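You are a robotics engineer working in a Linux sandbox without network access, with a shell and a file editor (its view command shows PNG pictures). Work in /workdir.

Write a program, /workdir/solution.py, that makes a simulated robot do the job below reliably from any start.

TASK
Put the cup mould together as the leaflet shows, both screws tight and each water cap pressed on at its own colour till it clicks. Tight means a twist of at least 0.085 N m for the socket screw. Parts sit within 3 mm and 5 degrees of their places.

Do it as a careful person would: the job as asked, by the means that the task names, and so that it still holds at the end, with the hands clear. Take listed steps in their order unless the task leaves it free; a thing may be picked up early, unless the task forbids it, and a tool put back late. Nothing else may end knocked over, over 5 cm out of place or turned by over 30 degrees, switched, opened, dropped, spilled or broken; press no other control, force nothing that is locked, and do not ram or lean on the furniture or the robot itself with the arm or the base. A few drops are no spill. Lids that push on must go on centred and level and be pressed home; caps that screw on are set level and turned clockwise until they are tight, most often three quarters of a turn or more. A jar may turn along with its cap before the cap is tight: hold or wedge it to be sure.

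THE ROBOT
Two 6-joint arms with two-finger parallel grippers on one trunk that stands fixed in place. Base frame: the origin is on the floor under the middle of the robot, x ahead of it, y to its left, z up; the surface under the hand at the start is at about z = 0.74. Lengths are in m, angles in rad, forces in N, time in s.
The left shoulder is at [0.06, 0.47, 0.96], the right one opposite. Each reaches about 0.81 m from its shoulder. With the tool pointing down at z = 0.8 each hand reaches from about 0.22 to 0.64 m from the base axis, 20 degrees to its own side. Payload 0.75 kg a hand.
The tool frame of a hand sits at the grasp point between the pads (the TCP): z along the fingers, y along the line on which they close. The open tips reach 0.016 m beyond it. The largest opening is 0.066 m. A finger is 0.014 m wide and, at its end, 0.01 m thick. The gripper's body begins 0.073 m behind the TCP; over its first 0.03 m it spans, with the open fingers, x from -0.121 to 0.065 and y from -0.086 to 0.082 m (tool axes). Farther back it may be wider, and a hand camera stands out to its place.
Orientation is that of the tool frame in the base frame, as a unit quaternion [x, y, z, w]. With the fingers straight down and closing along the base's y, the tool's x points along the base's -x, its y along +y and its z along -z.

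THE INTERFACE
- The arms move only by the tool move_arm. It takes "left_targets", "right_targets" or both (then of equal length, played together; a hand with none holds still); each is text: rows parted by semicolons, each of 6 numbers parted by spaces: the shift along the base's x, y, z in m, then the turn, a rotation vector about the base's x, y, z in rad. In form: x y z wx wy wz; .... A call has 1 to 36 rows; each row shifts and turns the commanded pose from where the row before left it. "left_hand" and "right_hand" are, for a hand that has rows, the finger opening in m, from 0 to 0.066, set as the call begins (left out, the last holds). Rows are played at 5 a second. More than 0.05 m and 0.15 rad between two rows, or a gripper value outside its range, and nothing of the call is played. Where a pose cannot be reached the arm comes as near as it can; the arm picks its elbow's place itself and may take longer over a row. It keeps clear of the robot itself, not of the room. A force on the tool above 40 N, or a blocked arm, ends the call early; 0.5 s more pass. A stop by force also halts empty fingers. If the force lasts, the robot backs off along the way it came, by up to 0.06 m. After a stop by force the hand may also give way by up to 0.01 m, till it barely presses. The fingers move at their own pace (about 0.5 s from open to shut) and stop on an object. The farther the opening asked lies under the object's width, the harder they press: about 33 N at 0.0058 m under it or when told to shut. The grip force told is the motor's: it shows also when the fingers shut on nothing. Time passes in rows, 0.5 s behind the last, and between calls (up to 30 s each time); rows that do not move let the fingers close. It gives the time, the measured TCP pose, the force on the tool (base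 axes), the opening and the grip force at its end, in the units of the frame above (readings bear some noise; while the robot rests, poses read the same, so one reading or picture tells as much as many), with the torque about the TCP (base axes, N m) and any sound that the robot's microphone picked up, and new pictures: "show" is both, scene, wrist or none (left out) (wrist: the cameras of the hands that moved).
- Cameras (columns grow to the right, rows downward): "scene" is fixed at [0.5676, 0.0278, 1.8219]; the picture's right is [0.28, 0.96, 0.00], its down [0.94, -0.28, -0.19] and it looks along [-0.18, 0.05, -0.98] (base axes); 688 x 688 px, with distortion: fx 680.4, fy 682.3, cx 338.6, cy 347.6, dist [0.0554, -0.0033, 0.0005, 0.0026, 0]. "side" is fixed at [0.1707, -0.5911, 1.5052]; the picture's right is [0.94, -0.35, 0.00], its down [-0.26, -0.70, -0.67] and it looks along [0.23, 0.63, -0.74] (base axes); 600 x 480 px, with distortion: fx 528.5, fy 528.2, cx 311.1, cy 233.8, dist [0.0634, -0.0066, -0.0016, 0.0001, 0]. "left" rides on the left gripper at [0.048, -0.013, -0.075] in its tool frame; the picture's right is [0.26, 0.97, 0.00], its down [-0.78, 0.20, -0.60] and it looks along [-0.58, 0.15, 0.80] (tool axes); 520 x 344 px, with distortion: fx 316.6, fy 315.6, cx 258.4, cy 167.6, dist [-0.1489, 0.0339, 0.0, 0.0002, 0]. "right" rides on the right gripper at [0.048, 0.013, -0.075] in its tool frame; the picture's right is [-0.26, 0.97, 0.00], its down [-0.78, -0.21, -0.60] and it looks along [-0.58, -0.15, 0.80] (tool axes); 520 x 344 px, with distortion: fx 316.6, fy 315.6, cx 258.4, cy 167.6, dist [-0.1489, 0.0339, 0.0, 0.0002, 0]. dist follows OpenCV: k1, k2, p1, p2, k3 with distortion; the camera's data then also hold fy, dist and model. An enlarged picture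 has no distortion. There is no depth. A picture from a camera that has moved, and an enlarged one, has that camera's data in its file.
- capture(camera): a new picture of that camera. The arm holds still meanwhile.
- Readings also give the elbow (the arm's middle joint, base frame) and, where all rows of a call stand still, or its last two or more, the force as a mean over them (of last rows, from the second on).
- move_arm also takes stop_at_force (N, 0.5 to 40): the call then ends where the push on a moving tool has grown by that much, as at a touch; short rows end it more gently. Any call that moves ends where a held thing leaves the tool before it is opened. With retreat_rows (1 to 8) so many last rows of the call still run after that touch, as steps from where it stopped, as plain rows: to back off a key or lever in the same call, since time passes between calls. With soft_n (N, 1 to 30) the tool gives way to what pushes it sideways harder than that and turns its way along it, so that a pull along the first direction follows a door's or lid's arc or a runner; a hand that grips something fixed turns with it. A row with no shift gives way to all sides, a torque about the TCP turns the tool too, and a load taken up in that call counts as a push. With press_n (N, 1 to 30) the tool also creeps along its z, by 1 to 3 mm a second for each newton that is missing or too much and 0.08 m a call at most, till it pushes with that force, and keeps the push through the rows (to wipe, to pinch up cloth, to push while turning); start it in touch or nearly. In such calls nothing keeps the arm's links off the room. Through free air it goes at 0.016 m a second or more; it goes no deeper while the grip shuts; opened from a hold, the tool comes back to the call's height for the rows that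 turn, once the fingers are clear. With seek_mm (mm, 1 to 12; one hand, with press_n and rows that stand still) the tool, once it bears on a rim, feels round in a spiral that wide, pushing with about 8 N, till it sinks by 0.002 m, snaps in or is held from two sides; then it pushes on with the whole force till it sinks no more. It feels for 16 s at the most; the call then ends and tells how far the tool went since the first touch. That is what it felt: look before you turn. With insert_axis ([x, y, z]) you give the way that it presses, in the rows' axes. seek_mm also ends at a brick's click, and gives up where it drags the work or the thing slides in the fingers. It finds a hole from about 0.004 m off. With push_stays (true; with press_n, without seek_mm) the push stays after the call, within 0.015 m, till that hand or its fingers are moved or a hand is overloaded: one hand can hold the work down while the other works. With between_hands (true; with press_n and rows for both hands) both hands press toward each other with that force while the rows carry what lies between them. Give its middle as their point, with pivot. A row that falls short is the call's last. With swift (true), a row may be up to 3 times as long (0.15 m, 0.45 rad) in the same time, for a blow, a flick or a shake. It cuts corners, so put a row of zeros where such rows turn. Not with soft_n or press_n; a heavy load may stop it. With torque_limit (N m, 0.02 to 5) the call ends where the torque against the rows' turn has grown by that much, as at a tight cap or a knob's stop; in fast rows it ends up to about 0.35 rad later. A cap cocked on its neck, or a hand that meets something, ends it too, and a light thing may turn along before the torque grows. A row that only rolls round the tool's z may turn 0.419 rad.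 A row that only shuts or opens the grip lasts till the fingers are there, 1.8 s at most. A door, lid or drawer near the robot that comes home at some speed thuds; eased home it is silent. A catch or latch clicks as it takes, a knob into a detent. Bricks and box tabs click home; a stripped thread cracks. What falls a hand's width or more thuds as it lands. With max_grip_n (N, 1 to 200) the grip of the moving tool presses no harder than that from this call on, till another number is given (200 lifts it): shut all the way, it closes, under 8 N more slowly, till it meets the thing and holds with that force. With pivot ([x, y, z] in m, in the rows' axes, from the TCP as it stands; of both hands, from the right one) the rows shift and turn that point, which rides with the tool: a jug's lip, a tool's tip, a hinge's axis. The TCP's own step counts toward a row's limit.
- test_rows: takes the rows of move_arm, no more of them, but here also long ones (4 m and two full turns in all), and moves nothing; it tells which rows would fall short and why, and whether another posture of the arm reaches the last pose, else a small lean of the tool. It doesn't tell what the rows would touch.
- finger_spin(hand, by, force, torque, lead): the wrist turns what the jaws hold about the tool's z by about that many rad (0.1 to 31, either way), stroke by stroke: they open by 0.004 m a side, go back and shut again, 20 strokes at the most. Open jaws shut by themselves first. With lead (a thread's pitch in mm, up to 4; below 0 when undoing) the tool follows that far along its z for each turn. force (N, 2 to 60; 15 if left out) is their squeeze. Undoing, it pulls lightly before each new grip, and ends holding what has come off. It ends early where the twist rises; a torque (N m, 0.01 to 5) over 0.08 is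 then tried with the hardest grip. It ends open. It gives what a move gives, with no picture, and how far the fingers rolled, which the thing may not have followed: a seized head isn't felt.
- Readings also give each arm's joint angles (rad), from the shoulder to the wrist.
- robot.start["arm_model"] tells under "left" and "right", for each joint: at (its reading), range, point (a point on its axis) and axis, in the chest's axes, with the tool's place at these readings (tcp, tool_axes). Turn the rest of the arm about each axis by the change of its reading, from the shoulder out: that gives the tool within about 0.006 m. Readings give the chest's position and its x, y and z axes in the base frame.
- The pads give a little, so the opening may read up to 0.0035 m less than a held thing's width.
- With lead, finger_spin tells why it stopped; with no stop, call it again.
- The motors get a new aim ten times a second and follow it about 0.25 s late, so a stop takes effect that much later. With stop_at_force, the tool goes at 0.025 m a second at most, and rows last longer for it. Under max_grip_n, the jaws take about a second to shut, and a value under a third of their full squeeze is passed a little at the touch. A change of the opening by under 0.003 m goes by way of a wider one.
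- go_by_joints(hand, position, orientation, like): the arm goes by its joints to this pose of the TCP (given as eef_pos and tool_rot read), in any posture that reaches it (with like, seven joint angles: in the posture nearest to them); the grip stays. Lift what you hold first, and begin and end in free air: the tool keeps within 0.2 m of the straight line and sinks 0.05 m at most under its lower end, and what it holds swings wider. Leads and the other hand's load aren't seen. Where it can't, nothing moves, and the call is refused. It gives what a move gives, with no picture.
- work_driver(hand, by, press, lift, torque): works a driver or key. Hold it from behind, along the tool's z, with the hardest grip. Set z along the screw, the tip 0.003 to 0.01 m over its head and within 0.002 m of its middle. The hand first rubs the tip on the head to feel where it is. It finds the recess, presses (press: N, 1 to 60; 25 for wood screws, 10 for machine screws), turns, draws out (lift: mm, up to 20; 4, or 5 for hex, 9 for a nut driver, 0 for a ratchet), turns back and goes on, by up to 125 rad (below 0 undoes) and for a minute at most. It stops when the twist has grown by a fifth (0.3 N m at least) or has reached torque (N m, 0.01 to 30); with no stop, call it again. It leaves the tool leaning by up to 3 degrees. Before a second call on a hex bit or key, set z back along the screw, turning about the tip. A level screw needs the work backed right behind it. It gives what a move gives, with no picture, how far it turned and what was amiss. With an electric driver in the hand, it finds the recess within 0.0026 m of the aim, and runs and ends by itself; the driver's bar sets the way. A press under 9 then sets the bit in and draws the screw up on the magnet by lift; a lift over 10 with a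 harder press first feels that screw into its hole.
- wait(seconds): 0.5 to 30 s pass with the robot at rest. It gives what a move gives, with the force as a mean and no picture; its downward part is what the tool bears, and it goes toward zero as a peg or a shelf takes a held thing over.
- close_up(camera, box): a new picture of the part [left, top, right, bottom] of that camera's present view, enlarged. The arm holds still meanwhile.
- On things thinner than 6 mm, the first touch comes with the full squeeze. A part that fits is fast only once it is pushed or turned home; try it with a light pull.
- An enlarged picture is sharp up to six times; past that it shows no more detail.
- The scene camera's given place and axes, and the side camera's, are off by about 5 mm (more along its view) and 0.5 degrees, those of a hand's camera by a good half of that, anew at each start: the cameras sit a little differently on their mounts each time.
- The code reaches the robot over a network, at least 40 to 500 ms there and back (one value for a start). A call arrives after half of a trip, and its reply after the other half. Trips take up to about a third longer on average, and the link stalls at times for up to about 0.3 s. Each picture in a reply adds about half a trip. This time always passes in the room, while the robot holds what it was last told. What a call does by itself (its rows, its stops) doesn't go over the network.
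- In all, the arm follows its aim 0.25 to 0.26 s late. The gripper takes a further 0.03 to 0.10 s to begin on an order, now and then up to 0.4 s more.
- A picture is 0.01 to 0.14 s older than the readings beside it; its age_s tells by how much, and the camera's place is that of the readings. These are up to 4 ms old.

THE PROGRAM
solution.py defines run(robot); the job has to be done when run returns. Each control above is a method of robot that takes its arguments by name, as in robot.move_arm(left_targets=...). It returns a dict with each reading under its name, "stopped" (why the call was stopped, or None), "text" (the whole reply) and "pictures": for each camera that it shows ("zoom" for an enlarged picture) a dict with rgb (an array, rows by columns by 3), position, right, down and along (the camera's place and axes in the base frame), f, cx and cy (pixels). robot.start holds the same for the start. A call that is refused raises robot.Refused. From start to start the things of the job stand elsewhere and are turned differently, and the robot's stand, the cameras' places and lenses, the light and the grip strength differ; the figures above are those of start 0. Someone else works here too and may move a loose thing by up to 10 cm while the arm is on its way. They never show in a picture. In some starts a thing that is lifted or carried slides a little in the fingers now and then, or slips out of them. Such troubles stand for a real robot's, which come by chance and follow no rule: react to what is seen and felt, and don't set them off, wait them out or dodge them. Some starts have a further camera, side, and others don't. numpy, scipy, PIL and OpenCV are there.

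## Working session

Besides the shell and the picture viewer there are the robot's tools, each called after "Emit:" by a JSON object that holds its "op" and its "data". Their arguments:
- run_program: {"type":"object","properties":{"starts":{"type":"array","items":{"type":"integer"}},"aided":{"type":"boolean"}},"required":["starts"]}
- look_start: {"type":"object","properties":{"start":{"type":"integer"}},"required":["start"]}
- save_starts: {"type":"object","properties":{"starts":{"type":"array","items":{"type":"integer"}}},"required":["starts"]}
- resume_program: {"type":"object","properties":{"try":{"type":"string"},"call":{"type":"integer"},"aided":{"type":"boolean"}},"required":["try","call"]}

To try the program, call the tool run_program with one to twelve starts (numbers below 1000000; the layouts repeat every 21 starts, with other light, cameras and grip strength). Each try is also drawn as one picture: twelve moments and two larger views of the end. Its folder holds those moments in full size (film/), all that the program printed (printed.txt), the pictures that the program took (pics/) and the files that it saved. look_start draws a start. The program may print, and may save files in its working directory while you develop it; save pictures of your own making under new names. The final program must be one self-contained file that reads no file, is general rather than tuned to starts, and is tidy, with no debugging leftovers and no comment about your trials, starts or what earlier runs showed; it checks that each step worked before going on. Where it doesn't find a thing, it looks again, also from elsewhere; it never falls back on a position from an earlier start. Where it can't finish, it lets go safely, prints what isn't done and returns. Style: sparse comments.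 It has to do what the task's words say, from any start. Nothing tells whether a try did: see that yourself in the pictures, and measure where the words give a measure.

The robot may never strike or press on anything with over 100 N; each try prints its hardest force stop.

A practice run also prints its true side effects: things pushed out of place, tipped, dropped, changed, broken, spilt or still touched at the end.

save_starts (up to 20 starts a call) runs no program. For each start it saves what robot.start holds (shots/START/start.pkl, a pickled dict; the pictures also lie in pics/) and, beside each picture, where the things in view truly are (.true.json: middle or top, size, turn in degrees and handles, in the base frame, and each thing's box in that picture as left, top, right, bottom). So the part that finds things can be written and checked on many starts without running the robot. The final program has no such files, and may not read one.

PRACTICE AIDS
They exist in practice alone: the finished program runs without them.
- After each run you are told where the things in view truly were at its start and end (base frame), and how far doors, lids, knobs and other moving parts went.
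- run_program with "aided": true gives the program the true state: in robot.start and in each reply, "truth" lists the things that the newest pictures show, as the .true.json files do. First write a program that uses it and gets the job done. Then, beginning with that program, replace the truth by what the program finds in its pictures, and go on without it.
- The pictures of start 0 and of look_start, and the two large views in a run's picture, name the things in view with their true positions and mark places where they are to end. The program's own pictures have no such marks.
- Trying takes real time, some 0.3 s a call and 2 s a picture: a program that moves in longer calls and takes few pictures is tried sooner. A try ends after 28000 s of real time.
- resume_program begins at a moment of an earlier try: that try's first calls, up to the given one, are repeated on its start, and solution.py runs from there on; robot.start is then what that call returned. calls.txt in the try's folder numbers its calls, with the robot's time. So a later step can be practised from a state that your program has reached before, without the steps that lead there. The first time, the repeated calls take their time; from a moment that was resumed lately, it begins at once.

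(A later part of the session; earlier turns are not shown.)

```bash
cd /workdir; cat src/order.py; cat dev/log.py dev/main.py dev/x_full.py dev/build.py; wc -l src/*.py
```

```text
# In the leaflet's order: the part, its places (mm, the mould's axes), the height of its foot there,
# and the height at which it meets a rim on the way down.
Step = namedtuple("Step", "kind places foot rim")
STEPS = [Step("core", [(30, 0), (-30, 0)], 12, 32),
         Step("ring", [(30, 0), (-30, 0)], 32, 54),
         Step("pillar", [(72, 0), (-72, 0)], 12, 32),
         Step("stripper", [(0, 0)], 32, 82),
         Step("cavity", [(0, 0)], 42, 82),
         Step("insert", [(30, 0), (-30, 0)], 42, 70),
         Step("runner", [(0, 0)], 70, 82),
         Step("screw", [(57, 17), (-57, -17)], 70, 84),
         Step("bush", [(0, 0)], 70.5, 84),
         Step("collar", [(0, 0)], 84, 96),
         Step("red cap", [(112, -36)], 12, 28),
         Step("blue cap", [(-112, -36)], 12, 28)]
STAGE = {step.kind: k for k, step in enumerate(STEPS)}
SCREW_HOME, SCREW = 0.066, 0.024
DETOUR = 30
Move = namedtuple("Move", "thing plan goal final")


class Planner:
    """Chooses the next move: a part into the mould, or to a handier spot on the table."""

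    def __init__(self, world, arms):
        self.world, self.arms, self.times, self.laid = world, arms, {}, []
        feet = np.vstack([apply(t.T, s.skin) for t in world.things if t.kind != "leaflet" for s in t.solids])
        self.table = ConvexHull(feet[:, :2]).equations

    def waiting(self, kind=None):
        return [t for t in self.world.things if t.loose and not t.placed and kind in (None, t.kind)]

    def goals(self, kind):
        """The places for this kind that are still empty."""
        step, side = STEPS[STAGE[kind]], (self.world.red_side if "cap" in kind else 1, 1)
        goals = [self.world.one("base").T @ pose(p=np.r_[np.multiply(place, side), step.foot] * MM) for place in step.places]
        filled = [t.T[:2, 3] for t in self.world.things if t.placed and t.kind == kind]
        return [G for G in goals if all(np.linalg.norm(p - G[:2, 3]) > 0.01 for p in filled)]

    def foreseen(self, stage, *but):
        """The bodies as they will stand when that step begins."""
        stay = [t.body for t in self.world.things if t not in but and (t.placed or STAGE.get(t.kind, stage) >= stage)]
        return stay + [(SHAPES[step.kind], G) for step in STEPS[:stage] for G in self.goals(step.kind)]

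    def stances(self, bodies, kind, T, taking):
        room = Room(bodies)
        return [Stances(room, arm, kind, T, taking) for arm in self.arms]

    def take_cost(self, thing, bodies):
        return min(s.least() for s in self.stances(bodies, thing.kind, thing.T, True))

    def time_for(self, thing, stage):
        """The step at which the part is best picked up: the growing mould may bar the way to it later."""
        if thing not in self.times:
            own = STAGE[thing.kind]
            costs = {own: self.take_cost(thing, self.foreseen(own, thing))}
            if costs[own] > DETOUR:
                for k in range(own - 1, stage - 1, -1):
                    costs[k] = DETOUR + self.take_cost(thing, self.foreseen(k, thing))
            self.times[thing] = min(costs, key=costs.get)
            log("   time for", thing.kind, {k: round(c) if c < 1e9 else c for k, c in costs.items()}) if len(costs) > 1 else 0  #D
        return self.times[thing]

    def direct(self, thing, goal, bodies):
        """The best plan to carry the part to its goal, and the cost of doing so directly or by a detour."""
        takes, puts = self.stances(bodies, thing.kind, thing.T, True), self.stances(bodies, thing.kind, goal, False)
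        plan = NO_PLAN
        for pair in zip(takes, puts):
            plan = carry(*pair, plan)
        if plan.cost < DETOUR:
            return plan, plan.cost
        return plan, min(plan.cost, DETOUR + min(s.least() for s in takes) + 1.5 * min(s.least() for s in puts))

    def spots(self, kind, bodies, arms, distance=0.54):
        """Free places on the table, those first that are roomy and handy for these arms."""
        if kind == "key":
            return [upright(yaw, p) for p in self.world.rack_holes() for yaw in np.arange(6) * np.pi / 6]
        points = np.array([(x, y, TABLE) for x in np.arange(*AREA[:, 0], 0.02) for y in np.arange(*AREA[:, 1], 0.02)])
        yaws = np.radians(np.arange(0, 180, 30)) if kind in PLATES else [0]
        poses = np.array([upright(yaw, p) for p in points for yaw in yaws])
        skin = SHAPES[kind][0].skin
        P = apply_each(poses, skin[::1 + len(skin) // 60])
        on_table = (P[..., :2] @ self.table[:, :2].T + self.table[:, 2]).max((1, 2)) < 0
        poses, clear = poses[on_table], gap(P[on_table], bodies, 0.08).min(1)
        costs = ((0.08 - clear) / 0.025) ** 2
        for arm in arms:
            d = (poses[:, :3, 3] - SHOULDER[arm.side]) * (1, 1, 0)
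            costs += ((np.linalg.norm(d, axis=1) - distance) / 0.09) ** 2
            if kind in PLATES:
                costs += 2 * (1 - ((d * poses[:, :3, 0]).sum(1) ** 2 / (d * d).sum(1)))
        out = []
        for T in poses[np.argsort(costs)][clear[np.argsort(costs)] > 0.012]:
            if all(np.linalg.norm((T - U)[:3, 3]) > 0.035 or abs(wrap(yaw_of(T) - yaw_of(U))) > 0.6 for U in out):
                out.append(T)
                if len(out) == 12:
                    break
        return out

    def detour(self, thing, goal):
        """The best move to a spot from which the part can be taken to its goal when its time comes."""
        kind, best, least = thing.kind, None, np.inf
        now, then = self.world.bodies(thing), self.foreseen(STAGE[kind], thing)
        room, later = Room(now), Room(then)
        for takes, puts in product(self.stances(now, kind, thing.T, True), self.stances(then, kind, goal, False)):
            bound = takes.least() + 1.5 * puts.least()
            for spot in self.spots(kind, now, (takes.arm, puts.arm)) if bound < least else ():
                if bound + 4 < least:
                    plan = carry(takes, Stances(room, takes.arm, kind, spot, False))
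                    if plan.cost < least:
                        cost = plan.cost + carry(Stances(later, puts.arm, kind, spot, True), puts).cost
                        if cost < least:
                            best, least = Move(thing, plan, spot, False), cost
        return best

    def turn_round(self, thing):
        """A move that lays a fallen part down so that it can be stood up."""
        kind, bodies, best, least = thing.kind, self.world.bodies(thing), None, np.inf
        room, holds = Room(bodies), side_holds(kind)
        lying = max(SHAPES[kind][0].rests(), key=lambda T: T[2, 2])
        for arm in self.arms:
            takes = Stances(room, arm, kind, thing.T, True, holds)
            bound = takes.least()
            for spot, yaw in product(self.spots(kind, bodies, [arm], 0.42), np.arange(8) * np.pi / 4):
                if bound + 12 < least:
                    T = spot @ pose(rz(yaw)) @ lying
                    then = Stances(room, arm, kind, T, True).least()
                    if bound + then < least:
                        plan = carry(takes, Stances(room, arm, kind, T, False, holds))
                        if plan.cost + then < least:
                            best, least = Move(thing, plan, T, False), plan.cost + then
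        return best

    def aside(self, thing):
        moves = (self.detour(thing, goal) for goal in self.goals(thing.kind))
        return next((move for move in moves if move), None)

    def next_move(self, stage):
        kind = STEPS[stage].kind
        for thing in self.waiting():
            if thing.kind != kind and self.time_for(thing, stage) <= stage:
                self.times[thing] = STAGE[thing.kind]
                move = self.aside(thing)
                if move:
                    return move
        things, goals, options = self.waiting(kind), self.goals(kind), []
        for (i, thing), (j, goal) in product(enumerate(things), enumerate(goals)):
            plan, cost = self.direct(thing, goal, self.world.bodies(thing))
            then = 0
            if cost < np.inf and len(things) == len(goals) == 2:
                then = self.direct(things[1 - i], goals[1 - j], [*self.world.bodies(*things), (thing.solids, goal)])[1]
            options.append((cost + min(then, 500), cost, Move(thing, plan, goal, True)))
        for _, cost, move in sorted(options, key=first):
            if move.thing.fallen and cost > 2 * DETOUR and move.thing not in self.laid:
                self.laid.append(move.thing)
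                move = self.turn_round(move.thing) or move
                if not move.final:
                    return move
            detour = self.detour(move.thing, move.goal) if cost < move.plan.cost else None
            if detour or move.plan.cost < np.inf:
                return detour or move
        for thing, other in product(things, self.waiting()):
            if 0 < np.linalg.norm(other.middle - thing.middle) < 0.15:
                move = self.take_cost(thing, self.world.bodies(thing, other)) < np.inf and self.aside(other)
                if move:
                    return move
        raise Trouble(f"no way to reach the {kind}" if things else f"the {kind} is not in sight")

    def refuge(self, arm):
        """A stance and a spot for setting down what the hand holds."""
        kind, bodies = arm.load.kind, self.world.bodies(arm.load)
        room, found = Room(bodies), []
        rest = np.eye(4) if abs(arm.hold.lean) < 1 else max(SHAPES[kind][0].rests(), key=lambda T: T[2, 2])
        for k, spot in enumerate(self.spots(kind, bodies, [arm])):
            stance = Stances(room, arm, kind, spot @ rest, False, [arm.hold]).best(0)
            found.append((stance.cost + 0.3 * k, stance, spot @ rest))
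        if not found or min(found, key=first)[0] == np.inf:
            raise Trouble(f"no room to set the {kind} down")
        return min(found, key=first)[1:]

    def strokes(self, screw):
        """The arm, hold and falling headings that give the longest stroke with a good bite on the screw's head."""
        room, foot = Room(self.world.bodies(screw)), [*screw.T[:2, 3], TABLE + SCREW_HOME]
        found = [(*stroke(room, arm, hold, foot, 7.5, 45, 180), arm, hold) for arm, hold in product(self.arms, HOLDS["head"])]
        cost, yaws, arm, hold = min(found, key=first)
        if cost == np.inf:
            raise Trouble("no way to turn the screw")
        return arm, hold, yaws

    def key_stroke(self, arm, hold, screw):
        room = Room(self.world.bodies(self.world.one("key")))
        return stroke(room, arm, hold, [*screw.T[:2, 3], TABLE + SCREW_HOME + SCREW], 2.5, 70, 110)

    def key_plans(self, screws):
        """The plan to take the key from its holder and, if the other hand must work it, the plan to take it over."""
        key, best = self.world.one("key"), (np.inf,)
        room = Room(self.world.bodies(key))
        for arm, other in (self.arms, self.arms[::-1]):
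            takes = Stances(room, arm, "key", key.T, True)
            ends = Stances(room, other, "key", key.T, True, END_HOLDS)
            for h, hold in enumerate(takes.holds):
                cost = sum(self.key_stroke(arm, hold, screw)[0] for screw in screws)
                if cost < best[0]:
                    take = takes.best(h)
                    best = min(best, (cost + take.cost, Plan(0, arm, hold, take, take), None), key=first)
                for e, end in enumerate(END_HOLDS):
                    fetch = ends.best(e)
                    if hold.lean + end.lean > 1.75 and cost + fetch.cost + DETOUR < best[0]:
                        best = (cost + fetch.cost + DETOUR, Plan(0, other, end, fetch, fetch), (arm, hold))
        if best[0] == np.inf:
            raise Trouble("no way to work the key")
        return best[1:]

    def meeting(self, giver, taker, hold):
        """The key's pose, in the giver's terms, in which the two hands meet at most ease."""
        heading, height = -np.sign(SHOULDER[giver.side][1]) * np.pi / 2, TRAVEL + 0.036 - giver.hold.tool[2, 3]
        places = grid((X, 0.1, 0.025), (Y, 0.1, 0.025)) + (0.38, 0, height)
        poses = np.array([upright(heading + turn, p) for p in places for turn in (-0.3, -0.15, 0, 0.15, 0.3)])
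        tools = ((giver, poses @ giver.hold.tool), (taker, poses @ HALF_TURN @ hold.tool))
        return poses[sum(strain(arm, T) + strain(arm, backed(T, LOOK_BACK)) for arm, T in tools).argmin()]


import pickle, time, traceback
np.set_printoptions(precision=4, suppress=True, linewidth=200)
LOG, SNAPS, NOTES, WORLD, DATA = [], [], [], [], []
def dump():
    pickle.dump((LOG, SNAPS), open('log.pkl', 'wb'))
    pickle.dump(DATA, open('data.pkl', 'wb'))
def keep(*d):
    if len(DATA) < 170:
        DATA.append([dict(jpg=cv2.imencode('.jpg', x.rgb, [cv2.IMWRITE_JPEG_QUALITY, 93])[1], T=x.T, f=x.f, c=x.c, dist=x.dist) if isinstance(x, View) else x for x in d])
CALLS = [0, 0.0, time.time(), 0]
LOGFILE = []
def log(*a):
    head = f"[{CALLS[0]} p{CALLS[3]} {CALLS[1]:.0f}s {time.time() - CALLS[2]:.0f}r]"
    print(head, *a, flush=True, file=LOGFILE[0] if LOGFILE else None)
    if str(a[0]).startswith(("TROUBLE", "NOTE")):
        NOTES.append(head + " " + " ".join(map(str, a))[:110])
def snapshot(arm):
    w = WORLD[0]
    SNAPS.append(dict(p=CALLS[3], side=arm.side, q=arm.q, errors=arm.errors.copy(), cov=arm.cov.copy(), mount=arm.mount, width=arm.width,
                      load=w.things.index(arm.load) if arm.load in w.things else None, grip=arm.grip, tool=arm.tool(),
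                      things=[(t.kind, t.T.copy(), t.placed) for t in w.things], corrections=dict(w.corrections)))
class Counted:
    def __init__(s, robot):
        s.robot, s.start, s.Refused = robot, robot.start, robot.Refused
        s.seen = {}
    def __getattr__(s, name):
        def f(**k):
            CALLS[0] += 1
            r = getattr(s.robot, name)(**k)
            CALLS[1] = r.get("t", CALLS[1])
            CALLS[3] += bool(r.get("pictures"))
            if name not in ("capture", "close_up"):
                odd = [l for l in r["text"].split("\n") if not l.startswith(("t:", "left_", "right_", "chest", "stops so far")) and "joints allow" not in l]
                if odd: log("      TEXT", " | ".join(odd)[:300])
            for x in r.get("truth") or []:
                if "screw" in x["name"] and x["foot_top_z"][0] > 0.8:
                    key = tuple(np.round(x["centre"][:2], 2)); val = (x["foot_top_z"], x.get("yaw"))
                    if s.seen.get(key) != val and x["foot_top_z"][0] < 0.815: s.seen[key] = val; log("      TRUTH", x["centre"], x["foot_top_z"], x.get("yaw"))
            return r
        return f


def run(robot):
    LOGFILE.append(open("log.txt", "w"))
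    robot = Counted(robot)
    try:
        job = Job(robot)
        WORLD.append(job.world)
        job.work()
    except Exception:
        traceback.print_exc(file=LOGFILE[0])
        NOTES.append(traceback.format_exc()[-300:])
    log("NOTE end")
    dump()
    LOGFILE[0].close()
    print("\n".join(NOTES[-14:]))


def strip_test(job):
    screw = job.seated[-1]
    for k in range(4):
        screw.twisted = -0.3
        job.tighten(screw)
        job.read_socket(screw)
        dump()
    job.return_key()


def run(robot):
    LOGFILE.append(open("log.txt", "w"))
    robot = Counted(robot)
    try:
        job = Job(robot)
        WORLD.append(job.world)
        job.work()
        dump()
        if job.world.one("base").T[1, 3] < -0.1 and len(job.seated) == 2:
            log("NOTE strip test")
            strip_test(job)
    except Exception:
        traceback.print_exc(file=LOGFILE[0])
        NOTES.append(traceback.format_exc()[-300:])
    log("NOTE end")
    dump()
    LOGFILE[0].close()
    print("\n".join(NOTES[-14:]))
import sys
main=sys.argv[1] if len(sys.argv)>1 else 'dev/main.py'
files=['dev/head.py']+[f'src/{n}.py' for n in('kin','shapes','parts','vision','find','world')]+['dev/log.py']+[f'src/{n}.py' for n in('arm','plan','order','scout','fitter','job')]+[main]
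s=''.join(open(f).read() for f in files)
open('solution.py','w').write(s); compile(s,'solution.py','exec')
   371 src/arm.py
    31 src/exp_common.py
    33 src/exp_common2.py
   213 src/find.py
   224 src/fitter.py
   223 src/job.py
    98 src/kin.py
   221 src/order.py
    52 src/parts.py
   261 src/plan.py
   193 src/scout.py
   177 src/shapes.py
   189 src/vision.py
   295 src/world.py
  2581 total
```

```bash
cd /workdir; cat src/find.py; cat src/parts.py
```

```text
AREA = np.array([(0.2, -0.66), (0.84, 0.68)])
X, Y = np.eye(3)[:2]


def plan_view(view, height, step):
    """Where a grid of points at this height over the table lies in the picture, and the grid's x and y."""
    x, y = (np.arange(a, b, step) for a, b in AREA.T)
    return view.project(np.stack([*np.meshgrid(x, y), np.full((len(y), len(x)), TABLE + height)], -1)), x, y


def best_places(maps, x, y, points, channels, count):
    """Slides and turns a flat pattern over the maps; channels(yaw) tells which map each of its points reads."""
    step = x[1] - x[0]
    pad = int(np.abs(points[:, :2]).max() * 1.5 / step)
    maps = np.pad(maps, ((0, 0), (pad, pad), (pad, pad)))
    best, yaw = np.zeros((2, len(y), len(x)), np.float32)
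    for a in np.radians(np.arange(-90, 90, 3)):
        score = np.zeros_like(best)
        for (i, j, _), k in zip(np.round(points @ rz(a).T / step).astype(int) + pad, channels(a)):
            score += maps[k, j:j + len(y), i:i + len(x)]
        yaw[score > best] = a
        best = np.maximum(best, score)
    out = []
    for _ in range(count):
        j, i = np.unravel_index(best.argmax(), best.shape)
        out.append(pose(rz(yaw[j, i]), (x[i], y[j], TABLE)))
        cv2.circle(best, (int(i), int(j)), int(0.025 / step), 0, -1)
    return out


def flat_search(view, solid, count):
    """Likely poses, but for half a turn, of a flat-topped body on the table."""
    uv, x, y = plan_view(view, solid.hi[2], 0.002)
    E = np.vstack(solid.curves(UP, 0.006))
    E = E[E[:, 2] > solid.hi[2] - 1e-6]
    maps = ridge_maps(view.sample(uv), 2) * view.within(uv)
    return best_places(maps, x, y, E[:, :3], lambda a: direction_bins(E[:, 3:] @ rz(a + np.pi / 2).T), count)


def table_colour(view, hiding=()):
    points = grid((X, 0.2, 0.01), (Y, 0.6, 0.01)) + (0.47, 0, TABLE)
    uv = view.project(points)
    seen = view.within(uv) & ~hidden(points, view.T[:3, 3], hiding)
    return np.median(view.sample(uv[None], view.rgb)[0, seen] if seen.any() else view.rgb.reshape(-1, 3), 0) + 1.0


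def tint(view, uv):
    """How much warmer (red over blue) and redder (red over green) than the table the picture is there."""
    r, g, b = np.moveaxis((view.sample(uv, view.rgb) + 1.0) / view.white, -1, 0)
    return (r - b) / (r + b), (r - g) / (r + g)


def find_handle(view):
    handle = SHAPES["key"][0]
    uv, x, y = plan_view(view, handle.hi[2] - 0.004, 0.002)
    warm, red = tint(view, uv)
    orange = (warm > 0.3) & (warm > 1.3 * red) & (red > 0.1) & view.within(uv)
    inside = grid((X, 0.037, 0.004), (Y, 0.005, 0.005))
    around = np.vstack([grid((X, 0.037, 0.004)) + s * 0.018 * Y for s in (1, -1)])
    maps = np.array([orange, -0.5 * orange], np.float32)
    return best_places(maps, x, y, np.vstack([inside, around]), lambda a: [0] * len(inside) + [1] * len(around), 1)[0]


def find_leaflet(view, base):
    """The sheet stands behind the mould, and is brighter than what lies around it."""
    sheet = SHAPES["leaflet"][0]
    E = np.vstack(sheet.curves(UP, 0.02))
    inward = np.cross(np.cross(*sheet.lines[:2, 1] - sheet.lines[:2, 0]), E[:, 3:])
    inward /= np.linalg.norm(inward, axis=1)[:, None]
    grey = np.log(view.rgb.mean(2, dtype=np.float32) + 10)
    shifts = grid((base[:3, 0], 0.16, 0.004), (base[:3, 1], 0.12, 0.004))
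    best = (-np.inf, None)
    for a in np.radians(np.arange(-30, 31, 2)):
        T = base @ pose(rz(a), 0.27 * Y)
        inner, outer = (view.project((apply(T, E[:, :3] + k * inward) + shifts[:, None]).astype(np.float32))
                        for k in (0.003, -0.015))
        score = (np.minimum(view.sample(inner, grey) - view.sample(outer, grey), 0.4) * view.within(outer)).sum(1)
        best = max(best, (score.max(), pose(p=shifts[score.argmax()]) @ T), key=lambda b: b[0])
    return best[1]


def clearest(views, point):
    """The view in which the point lies farthest from the border."""
    def room(view):
        uv = view.project(point)
        return min(*uv, *((view.w, view.h) - uv))
    return max(views, key=room)


def pixel_size(view, point):
    return np.linalg.norm(view.T[:3, 3] - point) / view.f[0]


def match(view, solids, T, others):
    """How well a body's edges show (0 to 1), how much of it is in sight, and its tint."""
    spacing = min(4.0, 0.003 / pixel_size(view, T[:3, 3]))
    E = outline(view, solids, T, others, spacing)
    if len(E) < 8:
        return 0.0, 0.0, (0.0, 0.0)
    sight = len(E) / len(outline(view, solids, T, (), spacing, -1e4))
    colour = [float(c.mean()) for c in tint(view, pixels_and_normals(view, E, T)[0][None])]
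    return float(shift_scores(view, E, T, np.zeros((1, 3)), 2)[0]), sight, colour


def cell_search(view, solids, T, half):
    """The best place for the body within half of T on its plane, and its score."""
    size = pixel_size(view, T[:3, 3])
    E = outline(view, solids, T, (), max(4.0, np.linalg.norm(solids[0].hi - solids[0].lo) / size / 12), -1e4)
    shifts = grid((X, half + size, 3 * size), (Y, half + size, 3 * size))
    scores = shift_scores(view, E, T, shifts, 4)
    return scores.max(), pose(p=shifts[scores.argmax()]) @ T


def slide(view, solids, T, others, reach=5, rise=1e-6):
    """The pose on its plane, give or take rise, in which the body fits the picture best."""
    turn = 1e-6 if isinstance(solids[0], Turned) and abs(T[2, 2]) > 0.9 else 0.06
    spread, middle = [0.004, 0.004, rise, 1e-6, 1e-6, turn], apply(T, (solids[0].lo + solids[0].hi) / 2)
    return align(view, [(solids, T)], others, middle, spread, (reach, 4, 3, 2, 2))[0] @ T


def pinpoint(view, bodies, others, pivot, doubt):
    """Like align, for a covariance as the prior. It searches first, and takes no depth from how large things show."""
    size, E = pixel_size(view, pivot), scene_outline(view, bodies, others, 5)
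    if len(E) < 8:
        return np.eye(4), 0.0, doubt
    H = null_space([np.r_[pivot - view.T[:3, 3], 0, 0, 0]]).T
    prior = H @ doubt @ H.T + 1e-12 * np.eye(5)
    shifts = grid(*[(a, 2.5 * np.sqrt(a @ doubt[:3, :3] @ a), 2 * size) for a in view.T[:3, :2].T])
    costs = (shifts @ np.linalg.inv(doubt[:3, :3] + np.eye(3) * (2 * size) ** 2) * shifts).sum(1)
    start = np.r_[shifts[(shift_scores(view, E, np.eye(4), shifts, 4) - 0.004 * costs).argmax()], 0, 0, 0]
    D, share, C = align(view, bodies, others, pivot, H.T @ np.linalg.cholesky(prior), (6, 4, 3, 2, 2), start)
    gain = doubt @ H.T @ np.linalg.inv(prior)
    left = doubt - gain @ (prior - H @ C @ H.T) @ gain.T + np.diag([size] * 3 + [10 * size] * 3) ** 2
    return motion(gain @ H @ small_motion(D, pivot), pivot), share, left


def bearings(view, solids, T, others, P):
    """For each of the shifts P, how well a thin thing shows at best, and at which turn about the line of sight."""
    foot, tilts, step = T[:3, 3], np.linspace(-0.18, 0.18, 13), 0.0003
    ray = (foot - view.T[:3, 3]) / np.linalg.norm(foot - view.T[:3, 3])
    axes = null_space([ray])
    cells, index = np.unique((P @ axes / step).round() @ (1, 1j), return_inverse=True)
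    E, shifts = scene_outline(view, [(solids, T)], others, 6), step * np.c_[cells.real, cells.imag] @ axes.T
    scores = np.array([shift_scores(view, E, motion(np.r_[0, 0, 0, a * ray], foot), shifts, 4) - a * a for a in tilts])
    return scores.max(0)[index], tilts[scores.argmax(0)][index], ray * (1, 1, 0)


def cross_bearing(looks, solids, T):
    """The pose near T in which a thin thing shows best in all the pictures, and how well it does.

    Each picture comes with the bodies that may hide it."""
    P, found = grid((X, 0.008, 0.0004), (Y, 0.008, 0.0004), (UP, 0.00101, 0.0005)), []
    for rise in np.arange(-3, 4) * 0.0025:
        scores, tilts, rays = map(np.array, zip(*(bearings(view, solids, pose(p=rise * UP) @ T, others, P) for view, others in looks)))
        total = scores.mean(0) - np.minimum(10 * np.hypot(*P[:, :2].T), 0.04) - np.minimum(15 * np.abs(P[:, 2] + rise), 0.05)
        k = total.argmax()
        found.append((total[k], np.r_[P[k] + rise * UP, np.linalg.solve(rays.T @ rays + 0.02 * np.eye(3), rays.T @ tilts[:, k])]))
    score, x = max(found, key=first)
    return motion(x, T[:3, 3]) @ T, score


def track(looks, solids, T):
    """The exact pose of a thin thing from pictures of it."""
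    for view, others in looks:
        view.discount(view.project(scene_outline(view, others, [], 2)[:, :3]), 4)
    found, score = cross_bearing(looks, THREADED if solids is SHAPES["screw"] else solids, T)
    T, doubt = found if score > 0.35 else T, np.diag([0.0008] * 3 + [0.025, 0.025, 0.015]) ** 2
    for view, others in looks:
        D, share, left = pinpoint(view, [(solids, T)], others, T[:3, 3], doubt)
        log("   load", round(score, 2), round(share, 2), (small_motion(D, T[:3, 3]) * 1e3).round(2))  #D
        if share > 0.3:
            T, doubt = D @ T, left + np.diag([1e-4, 1e-4, 5e-4, 0.008, 0.008, 0]) ** 2
    return T, score


def socket_heading(view, screw, others):
    """The heading of a flat side of the screw's socket, but for sixths of a turn, and how well it shows."""
    D = pinpoint(view, [(SHAPES["screw"], screw)], others, screw[:3, 3], np.diag([0.0007] * 3 + [1e-6] * 3) ** 2)[0]
    poses = [pose(rz(yaw), apply(D, screw[:3, 3])) for yaw in np.radians(np.arange(0, 60, 3))]
    outlines, shifts = [outline(view, SOCKET, T, others, 1.5) for T in poses], grid((X, 2e-4, 1e-4), (Y, 2e-4, 1e-4))
    if min(map(len, outlines)) < 20:
        raise Trouble("the screw's socket is hidden")
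    T = poses[np.argmax([shift_scores(view, E, T, shifts, 1).max() for E, T in zip(outlines, poses)])]
    D, share, _ = align(view, [(SOCKET, T)], others, T[:3, 3], [3e-4] * 3 + [1e-6, 1e-6, 0.1], (4, 3, 2, 2), spacing=1.5)
    return yaw_of(D @ T), share


def distances(view, bodies):
    """How many pixels each pixel lies from the bodies."""
    free = np.ones((view.h, view.w), np.uint8)
    for solids, T in bodies:
        for s in solids:
            P = apply(inv(view.T) @ T, s.skin)
            uv = view.pixels(P[(P[:, 2] > 0.01) & (np.hypot(P[:, 0], P[:, 1]) < 1.4 * P[:, 2])])
            if len(uv) > 2:
                cv2.fillConvexPoly(free, cv2.convexHull(uv.round().astype(np.int32)), 0)
    return cv2.distanceTransform(free, cv2.DIST_L2, 3)


def on_table(view, uv):
    """Whether the picture has the table's tint at these places."""
    return np.abs(tint(view, uv)).max(0) < 0.06


def novelty(view, thing, others):
    """Near 1 where edges that no other thing explains fill the thing's outline, with bare table around."""
    own, free, edges = distances(view, [thing.body]), distances(view, others) > 4, view.ridges(2).max(0)
    ring = free & (own > 4) & (own < 4 + 0.006 / pixel_size(view, thing.middle))
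    inside, around = (free & (own < 3) & (edges > 0.5)).sum(), (ring & (edges > 0.62)).sum()
    foreign = ~on_table(view, np.argwhere(ring)[None, :30000, ::-1]) if ring.any() else np.zeros(1)
    return inside / (inside + 5 * around + foreign.sum() + 0.3 * (free & (own > 0) & (own < 1.5)).sum() + 10)
SCREW_HOLE = (57, 17)
NIPPLE = (112, -36)
KEY, KEY_FOOT, HOLDER = 108, 4, 45
MASS = {"stripper": 0.15, "cavity": 0.4, "runner": 0.25}
SHEET = [(-210, 0, 10), (210, 0, 10), (210, 145, 267), (-210, 145, 267)]
SHAPES = {
    "core": [Turned(solid((10.8, 0), (12, 1.2), (12, 20), (15, 20), (15, 30), (14, 30), (10.8, 52), (9, 54)))],
    "ring": [Turned([(16.5, 0), (17.9, 0), (19, 1.1), (19, 8.9), (17.9, 10), (16.5, 10), (15.4, 8.9), (15.4, 1.1),
                     (16.5, 0)])],
    "pillar": [Turned(solid((4.5, 0), (6, 1.5), (6, 68), (4.5, 70)))],
    "insert": [Turned(solid((17.7, 0), (19, 1.3), (19, 27.3), (18.5, 27.8), (9, 27.8), (9, 38), (7.5, 40)))],
    "screw": [Turned(solid((2.3, 0), (3, 0.7), (3, 18), (5, 18), (5, 23.5), (4.5, 24)), [(3.3, 24)])],
    "bush": [Turned(solid((4.9, 0), (6, 1.1), (6, 13.5), (12, 13.5), (12, 24.3), (10.8, 25.5)), [(2.9, 25.5)])],
    "collar": [Turned([(13.6, 0), (22.8, 0), (24, 1.2), (24, 10.8), (22.8, 12), (13.6, 12), (12.4, 10.8), (12.4, 1.2),
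                       (13.6, 0)])],
    **dict.fromkeys(("red cap", "blue cap"), [Turned(solid((10.9, 0), (10.9, 17.5), (9.5, 17.5), (9.5, 23.6), (6.5, 27)))]),
    "stripper": [slab(170, 52, 0, 10, pair(72, 0, 13.5) + pair(30, 0, 39.6))],
    "cavity": [slab(170, 52, 0, 28, pair(72, 0, 12.9) + pair(30, 0, 38.4) + pair(*SCREW_HOLE, 5.8))],
    "runner": [slab(170, 52, 0, 14, pair(72, 0, 12.8) + pair(30, 0, 19.3) + pair(*SCREW_HOLE, 6.7) + [(0, 0, 12.4)])],
    "base": [slab(180, 64, 12, 32, pair(72, 0, 12.4) + pair(30, 0, 24.4), foot=False),
             bevelled(269.6, 115.8, 0, 12.15, 1.1, [(s * NIPPLE[0], NIPPLE[1], 33.9) for s in (1, -1)]),
             *[Turned(solid((4.45, 12), (4.45, 27), (3.4, 28)), at=(s * NIPPLE[0], NIPPLE[1], 0)) for s in (1, -1)],
             *[Turned(solid((4.55, 13.9), (2, 14)), at=(s * x, y, 0)) for s in (1, -1)
               for x, y in ((120, 44), (60, -47))]],
    "rack": [slab(230, 28, 2.5, 26, [(-100, 0, 13.8), (-55, 0, 13.8), (-10, 0, 13.6), (35, 0, 7.2), (75, 0, 7.2)],
                  foot=False), slab(254, 28, 0, 2.5, foot=False)],
    "holder": [slab(32, 32, 3, HOLDER, [(0, 0, 8)]), slab(56, 32, 0, 3, marks=pair(21.4, 0, 7), foot=False)],
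    "key": [pebble((80.2, 16, 20), KEY - 10, 3.75), smooth([*hexagon(4.85, 0)[1:], *hexagon(4.85, KEY - 20)[1:]])],
    "leaflet": [Hull(SHEET + [(x, 150, 0) for x, _, _ in SHEET[:2]] + [(x, -4, 0) for x, _, _ in SHEET[:2]],
                     sides(SHEET))],
}
THREADED = [Turned(SHAPES["screw"][0].profile / MM, [(3.3, 24), *((3, z) for z in np.arange(1.5, 17, 2.2))])]
SOCKET = [socket(5.2, 20.4, 24, 6.6)]


def fingers(opening, margin=0.0):
    """Both fingers in the tool frame; with a margin they only serve to hide things."""
    out = []
    for s in (1, -1):
        def rim(x0, x1, y0, y1, z):
            corners = ((x1 + margin, y0 - margin), (x0 - margin, y0 - margin), (x0 - margin, y1 + margin),
                       (x1 + margin, y1 + margin))
            return [np.array((x, s * (opening / MM / 2 + y), z)) for x, y in corners]
        tip, mid = rim(-0.9, 9.1, 0, 1.3, 15.3 + margin), rim(-19, 19.6, 4.7, 24.7, -38)
        lines = [(a, a + (b - a) * k) for a, b, k in zip(tip, mid, (0.8, 1, 0.1, 0.6))] + [tip[:2]]
        out.append(Hull(tip + mid, lines))
        if margin:
            out.append(Hull(mid + rim(-25, 26, 5.5, 24, -44) + rim(-28, 29, 6, 24, -50) + rim(-28, 29, 6, 24, -58)
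                            + rim(-22, 22, 6, 26, -75)))
    return out
```

```bash
cd /workdir; cat src/plan.py; ls runs 2>/dev/null | tail -3; ls; cat dev/L
```

```text
# For each kind: its width where it is held, the heights over its foot at which the fingertips may end,
# and the top of the band on which they bear (mm).
HOLD = {"core": (30, [22.5], 30), "ring": (38, [2.5], 9), "pillar": (12, [29, 41], 68), "stripper": (52, [2.5], 10),
        "cavity": (52, [12, 16], 28), "insert": (18, [29.8], 38), "runner": (52, [3], 14), "screw": (10, [16, 18.5], 23.5),
        "bush": (24, [15.5], 24.3), "collar": (48, [2.8], 10.8), "red cap": (22, [6], 17.5), "blue cap": (22, [6], 17.5),
        "head": (10, [18.7], 23.5)}
# A plate can also be held by the web between its two big holes.
WEB = {"stripper": 21.4, "cavity": 22.6, "runner": 41.7}
PAD = np.array([(-6.1, 0, 0), (-0.9, 0, 15.3), (9.1, 0, 15.3), (12.1, 0, 0)]) * MM
LEANS = np.radians([0, 8, 15, 22, 29, 36, 41, 46, 50, 54])
LOOK_BACK = 0.055


def block_points(*sections, step):
    """Points on the skin of a body given by its sections, (y, x0, x1, z0, z1) in mm."""
    sections, P = np.array(sections, float), []
    ys = np.linspace(*sections[[0, -1], 0], 2 + int(np.ptp(sections[:, 0]) / step))
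    for y in ys:
        x0, x1, z0, z1 = (np.interp(y, sections[:, 0], c) for c in sections.T[1:])
        xs, zs = (np.linspace(a, b, 2 + int((b - a) / step)) for a, b in ((x0, x1), (z0, z1)))
        P += [(x, y, z) for x in xs for z in zs if x in (x0, x1) or z in (z0, z1) or y in ys[[0, -1]]]
    return np.array(P) * MM


@lru_cache
def hand_points(side, opening, step=7):
    """Points on the hand's skin, in the tool frame: rail, camera, bracket with its strut, wrist and fingers."""
    camera = 13 if side == "right" else -13
    P = [block_points((-84, -21, 21, -104, -75), (-25, -32, 32, -104, -75), (25, -32, 32, -104, -75),
                      (84, -21, 21, -104, -75), step=step),
         block_points((camera - 12, 32, 66, -99, -74), (camera + 12, 32, 66, -99, -74), step=step),
         block_points((-28, -120, -56, -138, -95), (28, -120, -56, -138, -95), step=1.5 * step),
         block_points((-15, -56, -32, -120, -95), (15, -56, -32, -120, -95), step=step),
         block_points((-33, -36, 36, -235, -104), (33, -36, 36, -235, -104), step=2 * step)]
    sections = np.array([(15.3, -0.9, 9.1, 0, 2.5), (-38, -19, 20, 4.5, 25), (-50, -28, 29, 6, 25), (-75, -24, 24, 6, 26)])
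    for z in np.r_[15.3:-8:-0.4 * step, -10:-75:-step]:
        x0, x1, y0, y1 = (np.interp(-z, -sections[:, 0], c) for c in sections.T[1:])
        P.append(np.array([(x, s * (opening / MM / 2 + y), z) for x in np.linspace(x0, x1, 4) for y in (y0, y1)
                           for s in (1, -1)]) * MM)
    return np.vstack(P)


Hold = namedtuple("Hold", "cost lean tool width openings")


def holds(kind):
    """The ways to hold a part, each with the tool's pose in the part's frame."""
    width, heights, top = HOLD[kind]
    plate = kind in PLATES
    styles = [(0.5 * k, 0, width, height, (14, 9, 6), LEANS) for k, height in enumerate(heights)]
    if plate:
        styles.append((30, np.pi / 2, WEB[kind], top - 7, (10,), LEANS[:5]))
    out = []
    for cost, heading, width, height, margins, leans in styles:
        for lean, shift in product(leans, (0,) if plate else (0, -0.002, 0.002, -0.0035, 0.0035)):
            R = tool_rot(0, lean)
            T = pose(R, [shift - R[0] @ PINCH, 0, height * MM - (PAD @ R[2]).min()])
            x, _, z = apply(T, PAD[::-1]).T
            bearing = top * MM - np.interp(0, np.maximum.accumulate(x), z)
            if bearing > 0.0028:
                out.append(Hold(cost + 5 * lean ** 2 + (shift / 0.0022) ** 2 + (0.004 / bearing) ** 2, lean,
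                                pose(rz(heading)) @ T, width * MM, [(width + m) * MM for m in margins]))
    return out


def hold_at(cost, lean, x, z, width):
    R = tool_rot(0, lean)
    return Hold(cost, lean, pose(R, np.array([x, 0, z]) * MM - R @ PINCH), width * MM, [(width + m) * MM for m in (14, 9, 6)])


def side_holds(kind):
    """The ways to hold a part from its side, so as to lay it down anew."""
    width, heights, top = HOLD[kind]
    return [hold_at(5 * (lean - np.pi / 2) ** 2, side * lean, -side * shift, (heights[-1] + top) / 2, width)
            for lean, side, shift in product(np.radians(np.arange(60, 145, 12)), (1, -1), (0, 2))]


HOLDS = {kind: holds(kind) for kind in HOLD}
HOLDS["key"] = [hold_at(5 * lean ** 2, lean, 1.5, KEY - 10, 16) for lean in np.radians(np.arange(0, 67, 6))]
END_HOLDS = [hold_at(0, lean, -27, KEY - 10, 16) for lean in np.radians([48, 54, 60])]


def yaw_of(T):
    return np.arctan2(T[1, 0], T[0, 0])


def upright(yaw, foot):
    return pose(rz(yaw), foot)


CELL, FAR = 0.003, 0.018
CORNER, CELLS = np.array([0.1, -0.75, TABLE - 0.006]), (270, 500, 92)


@lru_cache(60)
def imprint(solid, place):
    T = np.reshape(place, (4, 4))
    P = apply(T, solid.skin)
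    lo, hi = (np.clip((p - CORNER) / CELL, 0, CELLS).astype(int) for p in (P.min(0) - FAR, P.max(0) + FAR + CELL))
    box = tuple(map(slice, lo, hi))
    cells = CORNER + CELL * np.mgrid[box].reshape(3, -1).T
    return box, solid.gap(apply(inv(T), cells)).reshape(hi - lo).astype(np.float32)


class Room:
    """How far each place over the table lies from the nearest thing, up to FAR."""

    def __init__(self, bodies):
        self.bodies = bodies
        self.field = np.empty(CELLS, np.float32)
        self.field[:] = np.minimum(CORNER[2] - TABLE + CELL * np.arange(CELLS[2]), FAR)
        for solids, T in bodies:
            for box, gaps in (imprint(s, tuple(T.flat)) for s in solids):
                np.minimum(self.field[box], gaps, out=self.field[box])

    def gap(self, P):
        return map_coordinates(self.field, np.moveaxis((P - CORNER) / CELL, -1, 0), order=1, mode="nearest")

    def rise(self, kind, foot):
        """How far a part must be lifted to pass over what stands near it."""
        reach = np.linalg.norm(SHAPES[kind][0].hi[:2]) + 0.03
        P = np.vstack([apply(T, s.skin) for solids, T in self.bodies for s in solids if solids is not SHAPES["leaflet"]])
        return max(P[np.hypot(*(P - foot)[:, :2].T) < reach, 2].max(initial=0) + 0.01 - foot[2], 0.025)


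# `turn` is about the part's own axis. The empty hand comes or goes by `back` along its fingers;
# `way` is the lift and the way back with the part.
Stance = namedtuple("Stance", "cost turn opening back way")
Plan = namedtuple("Plan", "cost arm hold take put")
NO_STANCE = Stance(np.inf, np.eye(4), OPEN, 0, (0, 0))
NO_PLAN = Plan(np.inf, None, None, None, None)
LOW_WAYS = [(0.005, 0.06), (0.02, 0.06), (0.005, 0.1), (0.02, 0.1), (0.005, 0.14)]


def strain(arm, poses):
    """A cost for an elbow that is nearly straight and a wrist that is little bent or far rolled."""
    q = arm.joints(poses)
    cost = (np.maximum(0.95 - q[..., 2], 0) / 0.3) ** 2 + (np.maximum(0.55 - q[..., 4], 0) / 0.2) ** 2 + q[..., 5] ** 2 / 3
    return np.where(arm.reaches(poses), cost, np.inf)


def crowding(room, P):
    """A cost for how near points come to things or, less so, to the table; infinite where they touch."""
    height, gaps = P[..., 2] - TABLE, room.gap(P)
    table = np.where(gaps > height - 0.0002, 0.003, 0)
    nearest = (gaps + table).min(-1)
    cost = np.maximum(0.01 / np.maximum(nearest + 0.001, 1e-4) - 0.6, 0) ** 2
    return np.where((nearest > 0.0004) & (height.min(-1) > 0.0012), cost, np.inf)


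def good_enough(choices, rate):
    """The cost and the best of the choices, which are rated in turn till one is good; later ones cost more."""
    best = (np.inf, choices[0])
    for k, choice in enumerate(choices):
        if best[0] > 1.5 * k + 0.5 or k == 0:
            best = min(best, (rate(choice) + 1.5 * k, choice), key=first)
    return best


def turns(kind, T, mould):
    """The turns about a part's own axis that make no matter, with a cost for each."""
    if kind == "key":
        offs = np.radians(np.tile(np.arange(-21, 22, 7), 2))
        return offs + np.repeat([0, np.pi], 7), 20 * offs ** 2
    if kind in PLATES or abs(T[2, 2]) < 0.9:
        return np.array([0, np.pi]), 0
    return yaw_of(mould) - yaw_of(T) + np.radians(np.arange(0, 360, 7.5)), 0


class Stances:
    """The ways for one hand to take a part from T, or to put it there."""

    def __init__(self, room, arm, kind, T, taking, holds=None):
        self.room, self.arm, self.kind, self.holds, self.known = room, arm, kind, holds or HOLDS[kind], {}
        rise = room.rise(kind, T[:3, 3])
        self.ways = [(rise, 0.0)] + (LOW_WAYS if taking else [])
        angles, extra = turns(kind, T, room.bodies[0][1])
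        self.turns = np.array([pose(rz(a)) for a in angles])
        tools = T @ self.turns @ np.array([h.tool for h in self.holds])[:, None]
        costs = strain(arm, np.array([tools, raised(tools, 0.025 if taking else rise), backed(tools, LOOK_BACK)])).max(0) + extra
        costs += [[3 * arm.mishaps[kind, hold.lean]] for hold in self.holds]
        high = tools.copy()
        high[..., 2, 3] = TRAVEL + 0.03
        costs[(arm.joints(high)[..., 4] < LOWEST[4]) | (tools[..., 2, 2] > -0.38)] = np.inf
        self.tools, self.costs, self.bounds = tools, costs, costs.copy()
        for h, hold in enumerate(self.holds):
            fit = costs[h] < np.inf
            if fit.any():
                P = apply_each(tools[h, fit], hand_points(arm.side, hold.openings[-1], 30))
                self.bounds[h, fit] += crowding(room, P)

    def best(self, h):
        """The best stance with hold h."""
        if h not in self.known:
            best = NO_STANCE
            for y in np.argsort(self.bounds[h])[:12]:
                if self.bounds[h, y] < best.cost - 0.5:
                    best = min(best, self.closely(h, y, best.cost - self.costs[h, y]), key=first)
            self.known[h] = best
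        return self.known[h]

    def least(self):
        """The cost of the best hold and stance."""
        costs, best = np.array([hold.cost for hold in self.holds]), np.inf
        bounds = costs + self.bounds.min(1)
        for h in np.argsort(bounds):
            if bounds[h] < 0.8 * best - 1:
                best = min(best, costs[h] + self.best(h).cost)
        return best

    def rate(self, poses, P):
        poses = np.array(poses)
        return crowding(self.room, apply_each(poses, P).reshape(-1, 3)) if self.arm.reaches(poses).all() else np.inf

    def closely(self, h, y, limit):
        arm, hold, tool = self.arm, self.holds[h], self.tools[h, y]
        skin = apply(inv(hold.tool), np.vstack([s.skin for s in SHAPES[self.kind]]))

        def loaded(way):
            poses = arm.way_up(tool, *way)
            free = len(spaced(way[0])) - 1
            part = self.room.gap(apply_each(np.array(poses[free:]), skin)).min()
            return self.rate(poses[1:], hand_points(arm.side, hold.width)) if part > 0.0025 else np.inf

        near = [backed(tool, d) for d in (0, 0.012, 0.03)]
        cost, opening = good_enough(hold.openings, lambda o: self.rate(near, hand_points(arm.side, o)))
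        if cost >= limit:
            return NO_STANCE
        far, back = good_enough((LOOK_BACK, 0.1, 0.14),
                                lambda d: self.rate(arm.way_up(tool, 0, d)[3:], hand_points(arm.side, opening)))
        if far >= limit:
            return NO_STANCE
        out, way = good_enough(self.ways, loaded)
        return Stance(self.costs[h, y] + max(cost, far, out), self.turns[y], opening, back, way)


def carry(takes, puts, best=NO_PLAN):
    """The best plan that joins the two, if it beats the one given."""
    bounds = np.array([hold.cost for hold in takes.holds]) + takes.bounds.min(1) + 1.5 * puts.bounds.min(1)
    for h in np.argsort(bounds):
        if bounds[h] < 0.85 * best.cost - 0.5 and takes.best(h).cost < np.inf:
            hold, take, put = takes.holds[h], takes.best(h), puts.best(h)
            best = min(best, Plan(hold.cost + take.cost + 1.5 * put.cost, takes.arm, hold, take, put), key=first)
    return best


def stroke(room, arm, hold, foot, step, least, most):
    """The cost and the falling headings of the best stroke about the upright through foot; its sizes are in degrees."""
    yaws, best = np.radians(np.arange(360, -360, -step)), (np.inf, None)
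    tools = np.array([upright(yaw, foot) for yaw in yaws]) @ hold.tool
    strains = strain(arm, np.array([tools, raised(tools, 0.02)])).max(0)
    fit = strains < 4
    if fit.any():
        P = hand_points(arm.side, hold.openings[0], 14)
        fit[fit] = room.gap(apply_each(tools[fit], P[P[:, 2] < 0])).min(1) > 0.005
    for n in range(round(least / step), round(most / step) + 1, 2):
        for i in np.flatnonzero(np.convolve(fit, np.ones(n + 1), "valid") > n):
            best = min(best, (hold.cost + 300 / (n * step) + strains[i:i + n + 1].mean(), yaws[i:i + n + 1]), key=first)
    return best
020_start2
020_start5
020_start6
dev
my
pics
runs
shots
solution.py
src
src_ctx4
src_ctx5
src_ctx6
src_ctx7
src_ctx8
start0
#!/bin/bash
f=runs/$1/log.txt; [ -f $f ] || f=runs/$1/printed.txt
grep -v "TEXT [a-z]* joints allow a turn about the tool's z of: [^|]*$" $f | sed "s/[a-z]* joints allow a turn about the tool's z of: [^|]*//; s/  */ /g"
```

```bash
cd /workdir; ls runs
```

```text
[ctx9] key 80x16x20 r3.75, len 108, foot 4, hex AF4.85; socket countersunk 6.6, AF5.2, depth 3.6; heading = truth yaw mod 60. dev/ed.py has sub/between helpers
002_start4
003_start12
004_start9
005_start9
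006_start9
007_start9
008_start21
008_start23
008_start26
008_start29
008_start31
008_start33
009_start0
010_start3
011_start2
011_start6
012_start2
013_start0
013_start1
013_start12
013_start2
013_start6
013_start8
014_start0
014_start1
014_start12
014_start2
014_start3
014_start4
014_start6
014_start8
015_start0
015_start1
015_start2
015_start6
016_start2
016_start6
017_start0
017_start2
017_start6
018_start0
018_start13
018_start2
018_start5
018_start6
019_start0
019_start10
019_start5
020_start0
020_start10
020_start13
020_start2
020_start5
020_start6
```

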